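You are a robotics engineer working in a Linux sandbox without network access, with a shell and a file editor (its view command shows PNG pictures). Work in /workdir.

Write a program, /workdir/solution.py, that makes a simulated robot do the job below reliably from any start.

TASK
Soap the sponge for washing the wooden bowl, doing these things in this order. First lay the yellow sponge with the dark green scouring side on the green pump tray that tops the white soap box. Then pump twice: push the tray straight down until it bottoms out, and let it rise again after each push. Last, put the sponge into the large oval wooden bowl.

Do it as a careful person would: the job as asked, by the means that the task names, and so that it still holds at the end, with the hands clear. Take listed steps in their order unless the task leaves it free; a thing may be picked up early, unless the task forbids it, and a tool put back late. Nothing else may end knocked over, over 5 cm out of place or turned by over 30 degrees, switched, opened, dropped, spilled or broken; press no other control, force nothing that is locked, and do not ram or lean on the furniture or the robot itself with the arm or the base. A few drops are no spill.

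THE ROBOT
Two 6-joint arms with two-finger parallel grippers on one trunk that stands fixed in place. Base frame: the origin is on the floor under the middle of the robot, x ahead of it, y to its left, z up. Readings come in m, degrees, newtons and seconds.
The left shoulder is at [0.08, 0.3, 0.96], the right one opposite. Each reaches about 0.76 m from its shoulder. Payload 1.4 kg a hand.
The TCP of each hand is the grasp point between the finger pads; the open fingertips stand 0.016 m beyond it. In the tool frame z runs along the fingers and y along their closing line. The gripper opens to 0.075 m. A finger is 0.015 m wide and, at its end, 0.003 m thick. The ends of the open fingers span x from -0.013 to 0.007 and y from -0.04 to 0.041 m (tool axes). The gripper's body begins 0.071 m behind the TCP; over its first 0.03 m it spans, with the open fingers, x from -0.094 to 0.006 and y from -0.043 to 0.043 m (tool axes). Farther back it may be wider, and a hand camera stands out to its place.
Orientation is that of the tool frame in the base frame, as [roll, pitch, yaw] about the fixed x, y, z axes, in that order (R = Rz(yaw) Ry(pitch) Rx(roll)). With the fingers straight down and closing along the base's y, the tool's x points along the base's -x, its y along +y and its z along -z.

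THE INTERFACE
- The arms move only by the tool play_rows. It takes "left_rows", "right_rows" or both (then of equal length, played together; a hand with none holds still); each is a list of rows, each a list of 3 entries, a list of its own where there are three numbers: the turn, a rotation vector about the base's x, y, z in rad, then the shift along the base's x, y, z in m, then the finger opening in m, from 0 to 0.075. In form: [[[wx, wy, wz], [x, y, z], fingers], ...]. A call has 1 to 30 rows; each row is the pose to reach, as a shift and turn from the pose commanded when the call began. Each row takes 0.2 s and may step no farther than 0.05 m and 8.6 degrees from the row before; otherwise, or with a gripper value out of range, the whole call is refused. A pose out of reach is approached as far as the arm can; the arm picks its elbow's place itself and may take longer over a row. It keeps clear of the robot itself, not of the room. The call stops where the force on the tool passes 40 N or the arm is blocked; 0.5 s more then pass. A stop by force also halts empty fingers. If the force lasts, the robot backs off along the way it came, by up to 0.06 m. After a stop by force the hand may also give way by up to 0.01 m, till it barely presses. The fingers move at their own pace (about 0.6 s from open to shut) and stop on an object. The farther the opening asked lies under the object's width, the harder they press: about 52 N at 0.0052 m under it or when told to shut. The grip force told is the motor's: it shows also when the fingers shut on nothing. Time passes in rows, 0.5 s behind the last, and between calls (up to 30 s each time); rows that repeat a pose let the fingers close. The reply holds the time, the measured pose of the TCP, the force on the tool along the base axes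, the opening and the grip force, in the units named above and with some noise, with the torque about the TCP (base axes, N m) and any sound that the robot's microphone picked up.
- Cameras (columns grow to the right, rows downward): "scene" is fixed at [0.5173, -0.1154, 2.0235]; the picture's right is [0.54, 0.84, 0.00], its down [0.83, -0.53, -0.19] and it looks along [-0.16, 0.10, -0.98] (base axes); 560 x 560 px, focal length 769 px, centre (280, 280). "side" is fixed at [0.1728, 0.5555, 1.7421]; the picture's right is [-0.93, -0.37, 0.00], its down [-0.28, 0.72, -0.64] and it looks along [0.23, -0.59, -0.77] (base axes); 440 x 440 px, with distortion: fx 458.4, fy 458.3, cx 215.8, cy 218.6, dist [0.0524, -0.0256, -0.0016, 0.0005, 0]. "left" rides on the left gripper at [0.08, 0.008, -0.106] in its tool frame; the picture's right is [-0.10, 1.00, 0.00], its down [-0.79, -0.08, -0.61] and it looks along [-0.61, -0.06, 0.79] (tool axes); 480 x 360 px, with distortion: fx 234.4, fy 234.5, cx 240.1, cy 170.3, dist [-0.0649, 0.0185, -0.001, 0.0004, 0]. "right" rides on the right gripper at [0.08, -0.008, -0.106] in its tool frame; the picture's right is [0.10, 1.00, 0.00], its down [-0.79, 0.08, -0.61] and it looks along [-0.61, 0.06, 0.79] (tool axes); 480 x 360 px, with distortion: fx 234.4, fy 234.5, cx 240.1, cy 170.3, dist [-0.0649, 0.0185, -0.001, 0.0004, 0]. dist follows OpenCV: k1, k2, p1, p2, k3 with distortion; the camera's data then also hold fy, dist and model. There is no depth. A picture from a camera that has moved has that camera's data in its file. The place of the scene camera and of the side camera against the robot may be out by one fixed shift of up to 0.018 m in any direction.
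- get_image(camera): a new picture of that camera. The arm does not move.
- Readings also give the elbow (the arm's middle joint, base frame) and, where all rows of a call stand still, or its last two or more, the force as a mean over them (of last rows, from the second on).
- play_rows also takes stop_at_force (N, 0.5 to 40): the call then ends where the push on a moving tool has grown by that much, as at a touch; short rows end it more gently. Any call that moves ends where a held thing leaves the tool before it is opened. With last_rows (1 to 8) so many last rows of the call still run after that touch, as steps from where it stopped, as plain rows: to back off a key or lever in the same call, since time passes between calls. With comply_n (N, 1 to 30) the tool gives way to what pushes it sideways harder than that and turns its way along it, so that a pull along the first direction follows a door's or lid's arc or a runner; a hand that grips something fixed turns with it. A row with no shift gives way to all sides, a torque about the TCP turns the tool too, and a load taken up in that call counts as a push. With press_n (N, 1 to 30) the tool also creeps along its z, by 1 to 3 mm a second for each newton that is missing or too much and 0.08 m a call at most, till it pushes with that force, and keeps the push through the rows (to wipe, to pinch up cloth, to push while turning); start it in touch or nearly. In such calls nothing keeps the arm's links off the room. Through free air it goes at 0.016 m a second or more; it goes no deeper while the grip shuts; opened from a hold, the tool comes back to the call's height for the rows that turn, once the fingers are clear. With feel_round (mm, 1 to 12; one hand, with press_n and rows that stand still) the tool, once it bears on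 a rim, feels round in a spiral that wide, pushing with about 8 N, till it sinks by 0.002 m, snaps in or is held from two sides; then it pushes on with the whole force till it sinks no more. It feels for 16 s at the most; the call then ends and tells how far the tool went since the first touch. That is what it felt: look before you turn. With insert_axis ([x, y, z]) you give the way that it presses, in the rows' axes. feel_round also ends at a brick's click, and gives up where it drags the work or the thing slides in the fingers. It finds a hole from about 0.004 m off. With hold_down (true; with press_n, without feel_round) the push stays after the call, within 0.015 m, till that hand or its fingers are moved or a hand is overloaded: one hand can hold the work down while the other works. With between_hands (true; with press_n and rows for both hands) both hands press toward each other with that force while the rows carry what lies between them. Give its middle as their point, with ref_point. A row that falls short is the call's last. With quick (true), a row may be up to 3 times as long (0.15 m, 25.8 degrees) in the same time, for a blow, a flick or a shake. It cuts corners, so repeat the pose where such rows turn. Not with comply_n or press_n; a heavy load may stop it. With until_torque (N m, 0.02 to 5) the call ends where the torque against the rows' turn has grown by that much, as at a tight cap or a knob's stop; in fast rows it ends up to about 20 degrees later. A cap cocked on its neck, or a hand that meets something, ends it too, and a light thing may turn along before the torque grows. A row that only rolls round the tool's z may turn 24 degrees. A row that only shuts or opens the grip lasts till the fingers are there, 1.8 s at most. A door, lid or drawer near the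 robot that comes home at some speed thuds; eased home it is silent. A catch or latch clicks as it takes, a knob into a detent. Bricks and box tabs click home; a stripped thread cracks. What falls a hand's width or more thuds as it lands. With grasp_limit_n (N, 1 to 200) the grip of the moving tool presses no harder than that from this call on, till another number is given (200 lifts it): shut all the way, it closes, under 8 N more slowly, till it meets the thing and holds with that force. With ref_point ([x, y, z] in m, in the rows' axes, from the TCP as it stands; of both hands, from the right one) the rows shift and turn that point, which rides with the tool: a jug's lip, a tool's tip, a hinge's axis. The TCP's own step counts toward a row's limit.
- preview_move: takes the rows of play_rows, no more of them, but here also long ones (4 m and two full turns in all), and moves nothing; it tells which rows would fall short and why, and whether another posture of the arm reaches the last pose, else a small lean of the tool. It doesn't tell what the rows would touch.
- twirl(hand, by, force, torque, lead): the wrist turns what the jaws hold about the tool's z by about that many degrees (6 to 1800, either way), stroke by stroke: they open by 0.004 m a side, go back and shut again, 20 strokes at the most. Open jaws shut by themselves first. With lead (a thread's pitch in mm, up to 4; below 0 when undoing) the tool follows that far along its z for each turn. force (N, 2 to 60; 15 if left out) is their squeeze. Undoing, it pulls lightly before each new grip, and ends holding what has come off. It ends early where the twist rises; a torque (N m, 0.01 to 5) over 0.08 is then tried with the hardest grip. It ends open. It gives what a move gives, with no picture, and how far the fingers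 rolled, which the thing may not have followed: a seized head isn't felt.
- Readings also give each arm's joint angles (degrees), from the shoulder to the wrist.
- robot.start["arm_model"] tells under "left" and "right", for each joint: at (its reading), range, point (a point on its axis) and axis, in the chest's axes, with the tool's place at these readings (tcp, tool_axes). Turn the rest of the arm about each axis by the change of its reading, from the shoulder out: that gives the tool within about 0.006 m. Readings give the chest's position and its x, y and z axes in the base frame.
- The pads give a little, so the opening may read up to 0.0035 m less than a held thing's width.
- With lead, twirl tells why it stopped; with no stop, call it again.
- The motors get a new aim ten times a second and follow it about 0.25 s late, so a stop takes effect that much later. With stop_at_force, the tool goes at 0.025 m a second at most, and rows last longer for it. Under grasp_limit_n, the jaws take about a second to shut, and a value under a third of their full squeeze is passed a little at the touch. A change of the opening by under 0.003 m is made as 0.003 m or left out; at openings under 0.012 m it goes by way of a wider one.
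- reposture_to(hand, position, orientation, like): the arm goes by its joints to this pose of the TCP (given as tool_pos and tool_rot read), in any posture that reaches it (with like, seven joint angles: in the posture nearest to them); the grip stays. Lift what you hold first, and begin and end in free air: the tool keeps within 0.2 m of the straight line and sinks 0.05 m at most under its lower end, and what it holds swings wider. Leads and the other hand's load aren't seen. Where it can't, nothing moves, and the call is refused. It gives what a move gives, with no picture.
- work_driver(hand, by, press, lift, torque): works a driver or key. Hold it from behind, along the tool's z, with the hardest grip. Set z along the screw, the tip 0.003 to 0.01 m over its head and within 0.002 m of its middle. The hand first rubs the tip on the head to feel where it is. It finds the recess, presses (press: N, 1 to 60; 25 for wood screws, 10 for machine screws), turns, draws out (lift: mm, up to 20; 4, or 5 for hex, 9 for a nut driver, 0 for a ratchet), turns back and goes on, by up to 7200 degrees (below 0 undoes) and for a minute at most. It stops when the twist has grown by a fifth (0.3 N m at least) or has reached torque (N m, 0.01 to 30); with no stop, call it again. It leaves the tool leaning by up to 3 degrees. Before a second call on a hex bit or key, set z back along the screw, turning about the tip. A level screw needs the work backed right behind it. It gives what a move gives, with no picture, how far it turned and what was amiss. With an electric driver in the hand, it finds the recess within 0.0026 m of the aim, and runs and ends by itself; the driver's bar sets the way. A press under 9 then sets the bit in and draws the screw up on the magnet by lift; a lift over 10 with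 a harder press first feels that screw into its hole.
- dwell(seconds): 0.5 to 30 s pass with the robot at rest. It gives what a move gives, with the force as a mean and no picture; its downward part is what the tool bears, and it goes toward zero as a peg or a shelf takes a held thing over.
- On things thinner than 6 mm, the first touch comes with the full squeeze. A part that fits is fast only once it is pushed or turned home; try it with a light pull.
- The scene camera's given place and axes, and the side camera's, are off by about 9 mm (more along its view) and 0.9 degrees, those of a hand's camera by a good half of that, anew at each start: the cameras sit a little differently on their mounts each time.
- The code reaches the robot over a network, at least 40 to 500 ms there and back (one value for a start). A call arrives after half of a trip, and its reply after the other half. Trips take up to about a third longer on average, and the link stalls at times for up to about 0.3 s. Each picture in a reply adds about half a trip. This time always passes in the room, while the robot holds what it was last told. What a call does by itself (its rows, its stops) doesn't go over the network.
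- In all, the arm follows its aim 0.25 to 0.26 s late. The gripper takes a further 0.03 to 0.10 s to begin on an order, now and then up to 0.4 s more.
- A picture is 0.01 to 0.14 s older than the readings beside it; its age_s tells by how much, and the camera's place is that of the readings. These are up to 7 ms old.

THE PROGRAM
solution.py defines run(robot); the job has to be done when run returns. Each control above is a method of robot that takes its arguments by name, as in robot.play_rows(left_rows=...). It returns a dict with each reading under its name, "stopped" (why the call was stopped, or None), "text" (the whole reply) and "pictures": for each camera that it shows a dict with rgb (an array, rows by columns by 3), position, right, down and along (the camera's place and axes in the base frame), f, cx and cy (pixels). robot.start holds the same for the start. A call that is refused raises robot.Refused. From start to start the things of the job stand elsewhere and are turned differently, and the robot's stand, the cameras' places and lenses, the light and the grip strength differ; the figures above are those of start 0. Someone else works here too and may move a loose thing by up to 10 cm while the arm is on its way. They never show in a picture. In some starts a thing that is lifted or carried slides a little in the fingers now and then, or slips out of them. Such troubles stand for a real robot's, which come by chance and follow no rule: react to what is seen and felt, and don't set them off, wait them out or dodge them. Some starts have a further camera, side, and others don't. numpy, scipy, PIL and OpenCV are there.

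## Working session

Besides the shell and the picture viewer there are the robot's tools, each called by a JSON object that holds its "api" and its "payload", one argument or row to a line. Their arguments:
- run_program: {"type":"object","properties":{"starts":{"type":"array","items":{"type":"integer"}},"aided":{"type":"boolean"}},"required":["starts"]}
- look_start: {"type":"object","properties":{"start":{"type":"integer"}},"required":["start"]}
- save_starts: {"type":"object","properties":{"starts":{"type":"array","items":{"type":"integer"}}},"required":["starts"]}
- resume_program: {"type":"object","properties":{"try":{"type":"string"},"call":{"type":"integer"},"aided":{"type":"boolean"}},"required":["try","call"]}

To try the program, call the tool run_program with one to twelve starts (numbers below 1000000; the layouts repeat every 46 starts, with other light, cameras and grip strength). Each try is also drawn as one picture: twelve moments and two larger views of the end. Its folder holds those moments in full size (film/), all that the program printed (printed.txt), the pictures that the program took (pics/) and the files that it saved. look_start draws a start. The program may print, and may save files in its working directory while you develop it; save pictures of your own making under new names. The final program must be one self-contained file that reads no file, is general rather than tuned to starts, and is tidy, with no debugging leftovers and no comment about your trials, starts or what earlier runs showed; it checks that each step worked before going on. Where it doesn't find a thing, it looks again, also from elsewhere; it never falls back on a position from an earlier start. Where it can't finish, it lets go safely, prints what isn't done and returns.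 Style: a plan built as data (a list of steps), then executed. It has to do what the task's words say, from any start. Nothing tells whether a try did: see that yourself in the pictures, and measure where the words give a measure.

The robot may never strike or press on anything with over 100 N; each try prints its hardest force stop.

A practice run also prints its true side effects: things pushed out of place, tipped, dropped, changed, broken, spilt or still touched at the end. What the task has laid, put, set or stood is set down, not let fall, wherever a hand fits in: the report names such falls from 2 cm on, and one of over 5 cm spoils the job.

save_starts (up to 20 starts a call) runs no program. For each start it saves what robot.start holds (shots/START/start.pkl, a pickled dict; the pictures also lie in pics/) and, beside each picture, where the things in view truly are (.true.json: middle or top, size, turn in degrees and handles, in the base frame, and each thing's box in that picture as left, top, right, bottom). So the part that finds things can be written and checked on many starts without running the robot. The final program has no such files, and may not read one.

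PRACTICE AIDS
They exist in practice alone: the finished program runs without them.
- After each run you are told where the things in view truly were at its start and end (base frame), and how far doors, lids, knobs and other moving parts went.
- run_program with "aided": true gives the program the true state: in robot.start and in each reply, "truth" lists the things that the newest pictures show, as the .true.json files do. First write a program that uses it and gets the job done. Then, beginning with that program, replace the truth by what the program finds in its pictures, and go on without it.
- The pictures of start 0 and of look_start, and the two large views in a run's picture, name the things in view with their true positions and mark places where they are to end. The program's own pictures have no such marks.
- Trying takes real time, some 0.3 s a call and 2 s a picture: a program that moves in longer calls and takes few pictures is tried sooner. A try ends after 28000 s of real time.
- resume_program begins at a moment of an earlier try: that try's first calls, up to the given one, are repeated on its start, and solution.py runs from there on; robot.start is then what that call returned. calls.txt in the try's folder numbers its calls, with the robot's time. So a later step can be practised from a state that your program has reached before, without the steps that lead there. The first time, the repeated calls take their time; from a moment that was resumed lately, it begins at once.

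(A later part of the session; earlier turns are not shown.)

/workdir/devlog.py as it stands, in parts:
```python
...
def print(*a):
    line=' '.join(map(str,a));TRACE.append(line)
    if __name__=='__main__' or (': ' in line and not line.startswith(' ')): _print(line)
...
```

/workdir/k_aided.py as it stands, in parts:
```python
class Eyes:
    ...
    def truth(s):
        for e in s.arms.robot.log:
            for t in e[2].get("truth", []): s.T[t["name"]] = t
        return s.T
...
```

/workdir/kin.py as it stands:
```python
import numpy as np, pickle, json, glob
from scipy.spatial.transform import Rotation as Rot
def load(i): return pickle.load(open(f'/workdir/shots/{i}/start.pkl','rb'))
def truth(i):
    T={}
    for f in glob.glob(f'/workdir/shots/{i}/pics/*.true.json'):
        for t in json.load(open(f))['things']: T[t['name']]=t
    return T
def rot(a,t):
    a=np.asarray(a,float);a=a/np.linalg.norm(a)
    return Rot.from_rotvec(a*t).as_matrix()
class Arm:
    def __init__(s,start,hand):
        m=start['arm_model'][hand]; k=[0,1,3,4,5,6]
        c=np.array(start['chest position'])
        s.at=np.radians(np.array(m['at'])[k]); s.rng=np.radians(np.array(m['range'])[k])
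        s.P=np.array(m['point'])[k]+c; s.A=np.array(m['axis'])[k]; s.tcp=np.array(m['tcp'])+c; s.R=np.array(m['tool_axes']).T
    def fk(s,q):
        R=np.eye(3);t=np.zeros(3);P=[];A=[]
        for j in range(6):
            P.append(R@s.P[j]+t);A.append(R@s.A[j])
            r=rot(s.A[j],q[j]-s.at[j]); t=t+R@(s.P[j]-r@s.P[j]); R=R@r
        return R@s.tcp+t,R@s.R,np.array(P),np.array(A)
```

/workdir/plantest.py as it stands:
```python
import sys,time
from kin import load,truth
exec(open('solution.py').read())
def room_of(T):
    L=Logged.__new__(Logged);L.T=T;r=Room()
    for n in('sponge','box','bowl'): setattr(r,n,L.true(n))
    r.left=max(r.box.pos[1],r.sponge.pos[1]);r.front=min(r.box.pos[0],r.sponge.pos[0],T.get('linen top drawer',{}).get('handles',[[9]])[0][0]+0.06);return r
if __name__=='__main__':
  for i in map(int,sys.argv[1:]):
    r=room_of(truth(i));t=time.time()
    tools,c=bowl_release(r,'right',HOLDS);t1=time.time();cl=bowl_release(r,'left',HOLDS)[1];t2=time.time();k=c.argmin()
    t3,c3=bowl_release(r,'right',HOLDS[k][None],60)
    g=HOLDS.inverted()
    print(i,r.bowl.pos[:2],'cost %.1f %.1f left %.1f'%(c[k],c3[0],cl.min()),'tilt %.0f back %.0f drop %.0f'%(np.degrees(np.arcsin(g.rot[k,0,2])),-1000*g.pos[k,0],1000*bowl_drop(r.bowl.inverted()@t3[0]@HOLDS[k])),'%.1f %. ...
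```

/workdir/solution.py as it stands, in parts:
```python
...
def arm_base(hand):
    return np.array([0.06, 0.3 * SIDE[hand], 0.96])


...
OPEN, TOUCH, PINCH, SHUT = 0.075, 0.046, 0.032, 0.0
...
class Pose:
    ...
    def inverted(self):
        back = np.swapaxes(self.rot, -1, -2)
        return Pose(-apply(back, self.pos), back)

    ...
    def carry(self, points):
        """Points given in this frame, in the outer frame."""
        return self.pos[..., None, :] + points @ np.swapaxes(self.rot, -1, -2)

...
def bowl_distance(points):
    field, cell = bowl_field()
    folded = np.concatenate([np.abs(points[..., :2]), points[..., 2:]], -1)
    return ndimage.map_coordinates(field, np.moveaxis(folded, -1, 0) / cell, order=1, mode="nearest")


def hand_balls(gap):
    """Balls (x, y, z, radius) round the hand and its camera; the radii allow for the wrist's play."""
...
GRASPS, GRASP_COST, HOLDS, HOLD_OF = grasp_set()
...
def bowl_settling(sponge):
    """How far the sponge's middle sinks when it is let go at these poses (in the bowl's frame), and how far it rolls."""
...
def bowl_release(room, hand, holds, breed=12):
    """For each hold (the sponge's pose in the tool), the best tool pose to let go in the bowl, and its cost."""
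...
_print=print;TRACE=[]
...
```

```bash
cd /workdir; export OMP_NUM_THREADS=1; cat > bowlw.py <<'E'
import sys
ids=list(map(int,sys.argv[1:])) or range(46);sys.argv=sys.argv[:1]
exec(open('plantest.py').read().split("if __name__=='__main__':\n  for")[0])
import solution as S
base=S.bowl_cost
def make(w):
    def cost(room,tool,held):
        b=hand_balls(OPEN)[4:10]
        g=(bowl_distance((room.bowl.inverted()@tool).carry(b[:,:3]))-b[:,3]).min(-1)
        return base(room,tool,held)+w*np.maximum(1-g/0.015,0)**2
    return cost
rows=[]
for i in ids:
    r=room_of(truth(i));o='%2d'%i
    for w in (0,4):
        S.bowl_cost=make(w)
        tools,c=S.bowl_release(r,'right',HOLDS);k=(c+np.array([GRASP_COST[HOLD_OF==j].min() for j in range(len(c))])).argmin()
        t3,c3=S.bowl_release(r,'right',HOLDS[k][None],60);s=r.bowl.inverted()@t3[0]@HOLDS[k];d,ro=bowl_settling(s)
        b=hand_balls(OPEN)[4:10];g=(bowl_distance((r.bowl.inverted()@t3[0]).carry(b[:,:3]))-b[:,3]).min()
        o+=' | c%4.1f drop %2.0f z %2.0f ax %5.2f gap %2.0f'%(c3[0],1000*d,1000*s.pos[2],s.rot[2,0],1000*g)
    _print('%.3f'%np.linalg.norm((r.bowl.pos-arm_base('right'))[:2]),o,flush=True)
E
(timeout 550 python bowlw.py $(seq 0 2 45) > /tmp/a.txt & timeout 550 python bowlw.py $(seq 1 2 45) > /tmp/b.txt; wait); sort /tmp/a.txt /tmp/b.txt
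```

```text
0.508 43 | c 0.2 drop  5 z 34 ax  0.17 gap 26 | c 0.1 drop  4 z 32 ax -0.01 gap 25
0.535 39 | c 0.4 drop  6 z 39 ax  0.35 gap 28 | c 0.4 drop  6 z 38 ax  0.33 gap 26
0.536 24 | c 0.2 drop  5 z 35 ax  0.13 gap 26 | c 0.2 drop  6 z 36 ax  0.14 gap 27
0.552 25 | c 0.6 drop  5 z 44 ax -0.05 gap 21 | c 0.5 drop  6 z 44 ax -0.03 gap 21
0.553  9 | c 0.6 drop  6 z 38 ax  0.20 gap 26 | c 0.7 drop  6 z 42 ax  0.44 gap 25
0.554 20 | c 0.7 drop  6 z 38 ax  0.21 gap 23 | c 0.6 drop  6 z 45 ax -0.06 gap 22
0.588  3 | c 0.8 drop  5 z 43 ax -0.09 gap 12 | c 1.0 drop  2 z 45 ax -0.40 gap 14
0.616 28 | c 1.0 drop  6 z 43 ax  0.01 gap 10 | c 1.2 drop  3 z 45 ax -0.15 gap 12
0.628  4 | c 1.7 drop  6 z 40 ax  0.06 gap 16 | c 1.6 drop  6 z 43 ax  0.01 gap 14
0.642 17 | c 1.7 drop  2 z 45 ax -0.25 gap  7 | c 2.6 drop  2 z 45 ax -0.27 gap 10
0.646 30 | c 3.7 drop 10 z 42 ax  0.27 gap 17 | c 2.5 drop  6 z 41 ax -0.10 gap 14
0.659 42 | c 3.1 drop  7 z 47 ax -0.01 gap  5 | c 4.1 drop  5 z 45 ax -0.20 gap  8
0.662 23 | c 4.6 drop  6 z 47 ax -0.06 gap  8 | c 7.0 drop 17 z 49 ax  0.39 gap 17
0.664 36 | c 2.7 drop  6 z 45 ax  0.04 gap  9 | c 4.3 drop  3 z 44 ax -0.16 gap  7
0.671 19 | c 2.9 drop  5 z 42 ax -0.18 gap  2 | c 5.5 drop  6 z 45 ax -0.23 gap  6
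0.674 10 | c 8.2 drop 19 z 48 ax  0.58 gap 18 | c 8.4 drop 19 z 49 ax  0.58 gap 19
0.674 14 | c 3.4 drop  6 z 43 ax -0.01 gap  3 | c 5.6 drop  5 z 49 ax -0.18 gap  7
0.676 13 | c 4.7 drop  8 z 49 ax  0.01 gap  4 | c 6.4 drop  7 z 48 ax -0.03 gap 10
0.678 37 | c 4.8 drop  8 z 46 ax  0.06 gap  1 | c 5.6 drop  9 z 43 ax -0.10 gap  7
0.683 35 | c 3.7 drop  5 z 47 ax -0.12 gap  1 | c 6.7 drop  6 z 49 ax -0.14 gap  4
0.686 45 | c 7.4 drop 17 z 58 ax  0.98 gap 16 | c 8.5 drop 17 z 58 ax  0.98 gap 18
0.693 11 | c 5.2 drop  7 z 49 ax -0.10 gap  0 | c 8.5 drop 10 z 49 ax  0.07 gap  5
0.697  0 | c 9.8 drop 20 z 58 ax  0.99 gap 11 | c10.0 drop 20 z 58 ax  0.99 gap 12
0.700 34 | c 8.1 drop 11 z 55 ax -0.07 gap  1 | c 9.9 drop 19 z 58 ax  0.99 gap 14
0.703 18 | c10.0 drop 18 z 58 ax  1.00 gap  8 | c 9.5 drop 17 z 58 ax  0.99 gap 15
0.704  1 | c 8.1 drop 13 z 52 ax -0.03 gap  2 | c 9.8 drop 18 z 59 ax  0.99 gap 15
0.707 33 | c 8.3 drop 17 z 58 ax  0.99 gap 10 | c 8.3 drop 17 z 58 ax  1.00 gap 20
0.712 21 | c 8.2 drop 17 z 58 ax  0.99 gap 14 | c 8.3 drop 17 z 58 ax  0.99 gap 13
0.712 38 | c 8.5 drop 17 z 58 ax  0.99 gap  9 | c 8.8 drop 17 z 58 ax  0.98 gap 17
0.714  8 | c 9.4 drop 17 z 58 ax  0.99 gap  3 | c10.3 drop 20 z 58 ax  0.98 gap 10
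0.715 32 | c 8.6 drop 18 z 58 ax  1.00 gap  6 | c 9.3 drop 18 z 59 ax  1.00 gap 11
0.716  5 | c 8.8 drop 17 z 58 ax  0.99 gap  5 | c 9.3 drop 17 z 58 ax  1.00 gap 20
0.719  2 | c10.4 drop 20 z 58 ax  1.00 gap  2 | c10.5 drop 19 z 58 ax  0.99 gap 12
0.723 29 | c 8.6 drop 17 z 58 ax  0.99 gap  8 | c 9.2 drop 18 z 59 ax  0.99 gap 11
0.726 44 | c 9.0 drop 17 z 58 ax  1.00 gap 11 | c 9.3 drop 18 z 59 ax  1.00 gap 12
0.727 15 | c 8.9 drop 18 z 58 ax  1.00 gap  5 | c 9.7 drop 18 z 59 ax  1.00 gap 12
0.732 26 | c 9.6 drop 17 z 58 ax  1.00 gap  1 | c 9.5 drop 17 z 58 ax  1.00 gap 16
0.735  7 | c 9.3 drop 17 z 58 ax  1.00 gap  2 | c 9.9 drop 19 z 60 ax  0.99 gap 13
0.738  6 | c 9.6 drop 18 z 59 ax  1.00 gap  8 | c 9.8 drop 18 z 59 ax  1.00 gap 12
0.742 31 | c 9.6 drop 18 z 58 ax  0.99 gap  5 | c10.8 drop 19 z 60 ax  0.99 gap 12
0.744 40 | c12.0 drop 20 z 61 ax  1.00 gap  1 | c13.8 drop 21 z 62 ax  0.98 gap  8
0.745 16 | c 9.8 drop 18 z 59 ax  0.99 gap  9 | c10.4 drop 18 z 59 ax  0.99 gap 12
0.745 41 | c 9.6 drop 18 z 59 ax  1.00 gap  3 | c10.8 drop 19 z 59 ax  1.00 gap 10
0.754 12 | c15.3 drop 26 z 66 ax  0.99 gap  1 | c18.0 drop 27 z 68 ax  0.99 gap  4
0.757 22 | c16.2 drop 27 z 68 ax  0.99 gap  1 | c19.8 drop 31 z 72 ax  1.00 gap  6
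0.760 27 | c16.1 drop 27 z 67 ax  1.00 gap  1 | c18.9 drop 28 z 69 ax  1.00 gap  5
```

```bash
cd /workdir; export OMP_NUM_THREADS=1; mkdir -p old/v18; cp head.py k_*.py devlog.py old/v18/; cat ed.py; for f in head.py k_kin.py k_world.py k_view.py k_see.py k_eyes.py k_plan.py k_move.py k_job.py; do grep -v '#DBG' $f | awk -v f=$f 'length>120{n++} END{print f, n}'; done; which black ruff yapf autopep8; python -c "import black" 2>&1 | tail -1
python - <<'E'
import ast,re,collections
src=''.join(l for f in "head.py k_kin.py k_world.py k_view.py k_see.py k_eyes.py k_plan.py k_move.py k_job.py".split() for l in open(f) if '#DBG' not in l)
t=ast.parse(src);words=collections.Counter(re.findall(r'[A-Za-z_]\w*',src))
for n in ast.walk(t):
    names=[]
    if isinstance(n,(ast.FunctionDef,ast.ClassDef)): names=[n.name]
    elif isinstance(n,ast.Name) and isinstance(n.ctx,ast.Store): names=[n.id]
    elif isinstance(n,ast.Attribute) and isinstance(n.ctx,ast.Store): names=[n.attr]
    elif isinstance(n,ast.alias): names=[n.asname or n.name]
    for x in names:
        if words[x]<2: print('once',x)
for fn in ast.walk(t):
    if isinstance(fn,ast.FunctionDef):
        st={n.id for n in ast.walk(fn) if isinstance(n,ast.Name) and isinstance(n.ctx,ast.Store)}|{a.arg for a in fn.args.args}
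        ld={n.id for n in ast.walk(fn) if isinstance(n,ast.Name) and isinstance(n.ctx,ast.Load)}
        u=st-ld-{'_','self'}
        if u: print(fn.name,'unused',u)
E
```

```text
def sub(f,a,b):
    s=open(f).read();assert s.count(a)==1,(f,a,s.count(a));open(f,'w').write(s.replace(a,b))
def between(f,a,b,new):
    s=open(f).read();i=s.index(a);j=s.index(b,i) if b else len(s);open(f,'w').write(s[:i]+new+s[j:])
head.py 
k_kin.py 
k_world.py 2
k_view.py 2
k_see.py 13
k_eyes.py 8
k_plan.py 13
k_move.py 3
k_job.py 5
ModuleNotFoundError: No module named 'black'
once __matmul__which: no black in (/usr/local/sbin:/usr/local/bin:/usr/sbin:/usr/bin:/sbin:/bin)
which: no ruff in (/usr/local/sbin:/usr/local/bin:/usr/sbin:/usr/bin:/sbin:/bin)
which: no yapf in (/usr/local/sbin:/usr/local/bin:/usr/sbin:/usr/bin:/sbin:/bin)
which: no autopep8 in (/usr/local/sbin:/usr/local/bin:/usr/sbin:/usr/bin:/sbin:/bin)
```

```bash
cd /workdir; for f in k_world.py k_view.py k_see.py k_eyes.py k_plan.py k_move.py k_job.py; do grep -n '' $f | grep -v '#DBG' | awk -v f=$f '{l=$0; sub(/^[0-9]+:/,"",l); if(length(l)>120) print f":"$0}'; done
```

```text
k_world.py:153:        return np.minimum(box_distance(self.box.local(places), BOX * [0.5, 0.5, 1]), bowl_distance(self.bowl.local(places + 0.08 * UP)))
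k_world.py:167:        """Centres of the arm's balls and their distance from the worktop, the things, the furniture and the other arm."""
k_view.py:87:        return (greenness * np.interp(red / (green + 1e-3), [0.35, 0.75], [0, 1]) * np.sqrt(red / self.white)).astype(np.float32)
k_view.py:115:        """Flat pixels on a convex blob's edge, without dents, the picture's border and what borders on hidden pixels."""
k_see.py:8:    corner = size / 2 - radii + radii * np.column_stack([np.cos(up) * np.cos(round_), np.cos(up) * np.sin(round_), np.sin(up)])
k_see.py:25:SPONGE_STANCES = [ON_WORKTOP @ way for way in [LYING, ON_EDGE, LYING.shifted(BOX * UP), ON_EDGE.shifted(BOX * UP), *LEANING]]
k_see.py:34:        return [view.coloured(26, *limits) for limits in ((44, 0.6, 0.4), (42, 0.5, 0.5), (39, 0.42, 0.6), (39, 0.66, 0.55))]
k_see.py:39:        return [green & (pale > level) & (red > 0.17) for level in (0.45, 0.56, 0.6, 0.64, 0.68, 0.72)] * (shape == "sponge")
k_see.py:41:    return pads if shape == "pad" else [pad | view.coloured(40, 100, sat, 0.2) for pad, sat in zip(pads, (0.45, 0.55, 0.5, 0.45))]
k_see.py:111:    """The sighting with the pose that suits its outline best, and a merit from 0 to 1 for how well that explains the blob."""
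k_see.py:129:    for stance, shape in [(stance, shape) for stance in stances for shape in SHOWN_BY[thing][-1 if stance.rot[2, 2] < 0.5 else 0:]]:
k_see.py:140:            misses = [np.abs(outside_by(view.project_flat(g.carry(SHAPES[shape])), sighting.edge)).mean() for g in guesses]
k_see.py:145:                    fitted.merit *= (0.8 + 0.2 * np.exp(-(moved / 0.01) ** 2)) * (1 - 0.4 * np.sin(fitted.pose.yaw - near.yaw) ** 2)
k_see.py:169:    fits = np.nan_to_num(contrast(view, likeness, view.project(rim[seen] + NUDGES[:, None]), across[seen]), nan=0.4).mean(1)
k_see.py:201:    return [replace(fit_outline(sighting, blob, hidden, start, STANDING), merit=fits.max() ** 4)] if len(sighting.edge) > 25 else []
k_see.py:208:        fine for rough in sightings_in(view, "sponge", stances, True, near)[:1] for fine in soaped_sponge_near(view, rough.pose)]
k_see.py:242:    seen = np.all((pixels > 0) & (pixels < view.val.shape[::-1]), -1) & (view.sample(view.hidden.astype(np.float32), pixels) == 0)
k_eyes.py:72:            found += [s for view in views for s in soaped_sightings_in(view, stances, near) if looks_pale(s) and not shows_hole(s)]
k_eyes.py:77:        poses, skews, _ = adjust(sum(groups.values(), []), {thing: group[0].pose for thing, group in groups.items()}, doubt)
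k_eyes.py:92:        """Agreeing sightings of the sponge, at the height of what it rests on. One that has been handled may rest in any way."""
k_eyes.py:101:            rests = [free.shifted((way.pos - free.pos) * UP) for way in stances if abs(way.rot[2, 2] - free.rot[2, 2]) < 0.15]
k_eyes.py:102:            group[0].pose = min(filter(possible, rests), key=lambda rest: abs(rest.pos[2] - free.pos[2]), default=group[0].pose)
k_eyes.py:112:            groups["sponge"] = self.find_sponge(views.values(), box, groups["box"] * any(map(shows_hole, groups["box"])))
k_eyes.py:123:            room.front = np.fmin(nearest, np.fmax.reduce([front_edge(views[camera], nearest) for camera in self.fixed]) + 0.06)
k_eyes.py:147:        shift, overlap = nudge(view, SHOWN_BY[thing][-1], self.soaped, view.tool @ tool.inverted() @ getattr(self.room, thing))
k_plan.py:17:    value = (np.maximum(1 - np.degrees(slack[near]) / 12, 0) ** 2 + np.maximum((50 - np.degrees(q[near][:, 2])) / 18, 0) ** 2
k_plan.py:45:    heading, tilt, roll, back = grid([0, np.pi], TILTS, np.radians([-12, -6, 0, 6, 12]), [-0.026, -0.013, 0.0, 0.013, 0.026])
k_plan.py:47:    cost = (np.degrees(roll) / 4.5) ** 2 + (back / 0.022) ** 2 + ((np.degrees(tilt) - 10) / 50) ** 2 + 1.5 * sees_end_only
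k_plan.py:73:    cost = access(room, arm.hand, poses, arm.held.inverted()[None], hover=0.02)[..., 0] + SLANT_COST * np.abs(SLANTS) + seat_cost[:, None]
k_plan.py:104:    """How far the sponge's middle sinks when it is let go at these poses (in the bowl's frame), and how far it rolls."""
k_plan.py:131:    cost = (400 * np.maximum(drop - 0.006, 0) + 1500 * np.maximum(-gap, 0) + 200 * np.maximum(sponge.pos[..., 2] - 0.045, 0)
k_plan.py:141:        return Pose(pos, tool_axes(np.arctan2(out[..., 1], out[..., 0]) + spec[..., 3], spec[..., 4], 0.0, spec[..., 5]))
k_plan.py:164:    tools = Pose(tool.pos + np.array([0.2, 0.5, 1.0])[:, None, None] * ways, np.broadcast_to(tool.rot, (3, len(lift), 3, 3)))
k_plan.py:165:    return ways[np.argmin(np.minimum(strain(room, hand, tools, OPEN, touching=True), 10).sum(0) + 0.5 * np.log(lift) ** 2)]
k_plan.py:174:    cost = (strain(room, hand, tools.shifted(-0.02 * UP), SHUT, touching=True) + strain(room, hand, tools.shifted(0.04 * UP), SHUT)
k_plan.py:184:    tilt, veer, spin = grid(np.radians(np.arange(10, 66, 5)), np.radians(np.arange(-45, 46, 15)), np.radians(np.arange(-90, 91, 30)))
k_plan.py:194:    way = np.array([sum(strain(room, hand, tools.shifted(share * pull), SHUT) for share in (0, 0.5, 1)) for pull in pulls])
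k_plan.py:215:    cost = (strain(room, hand, tools, OPEN, held) + 15 * (1 - seen.mean(1)) + 15 * grazing + 60 * np.maximum(room.front - tools.pos[:, 0], 0)
k_move.py:11:    """Dense joint path from start to goal, bent to keep clear of everything; a held sponge stays low over the worktop."""
k_move.py:97:            if np.linalg.norm(goal.pos - self.tool.pos) < within and angle_between(goal.rot, self.tool.rot) < 0.03 + 3 * within:
k_move.py:106:        """Come down to a pose, or stay where the hand comes to rest below it; tells how much of the order is left unspent."""
k_job.py:41:        """Lead the open fingertips to either side of the sponge; tells whether it lies where the grasp was chosen for."""
k_job.py:46:            if np.linalg.norm(room.sponge.pos - expected.pos) > 0.035 or angle_between(room.sponge.rot, expected.rot) > 0.3:
k_job.py:53:            if np.all(off < [0.01, 0.003 + 0.0005 * look, 0.01]) and angle_between(arm.tool.rot, poised.rot) < 0.06 + 0.015 * look:
k_job.py:168:        cost, hand, hook, pull = min((sweep(room, hand, quarter) for hand in HANDS for quarter in range(4)), key=lambda option: option[0])
k_job.py:213:        arm = self.carrier or self.fetch({hand: np.min(aslant(access(room, hand, seats)) + askew[:, None], 0) for hand in HANDS})
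```

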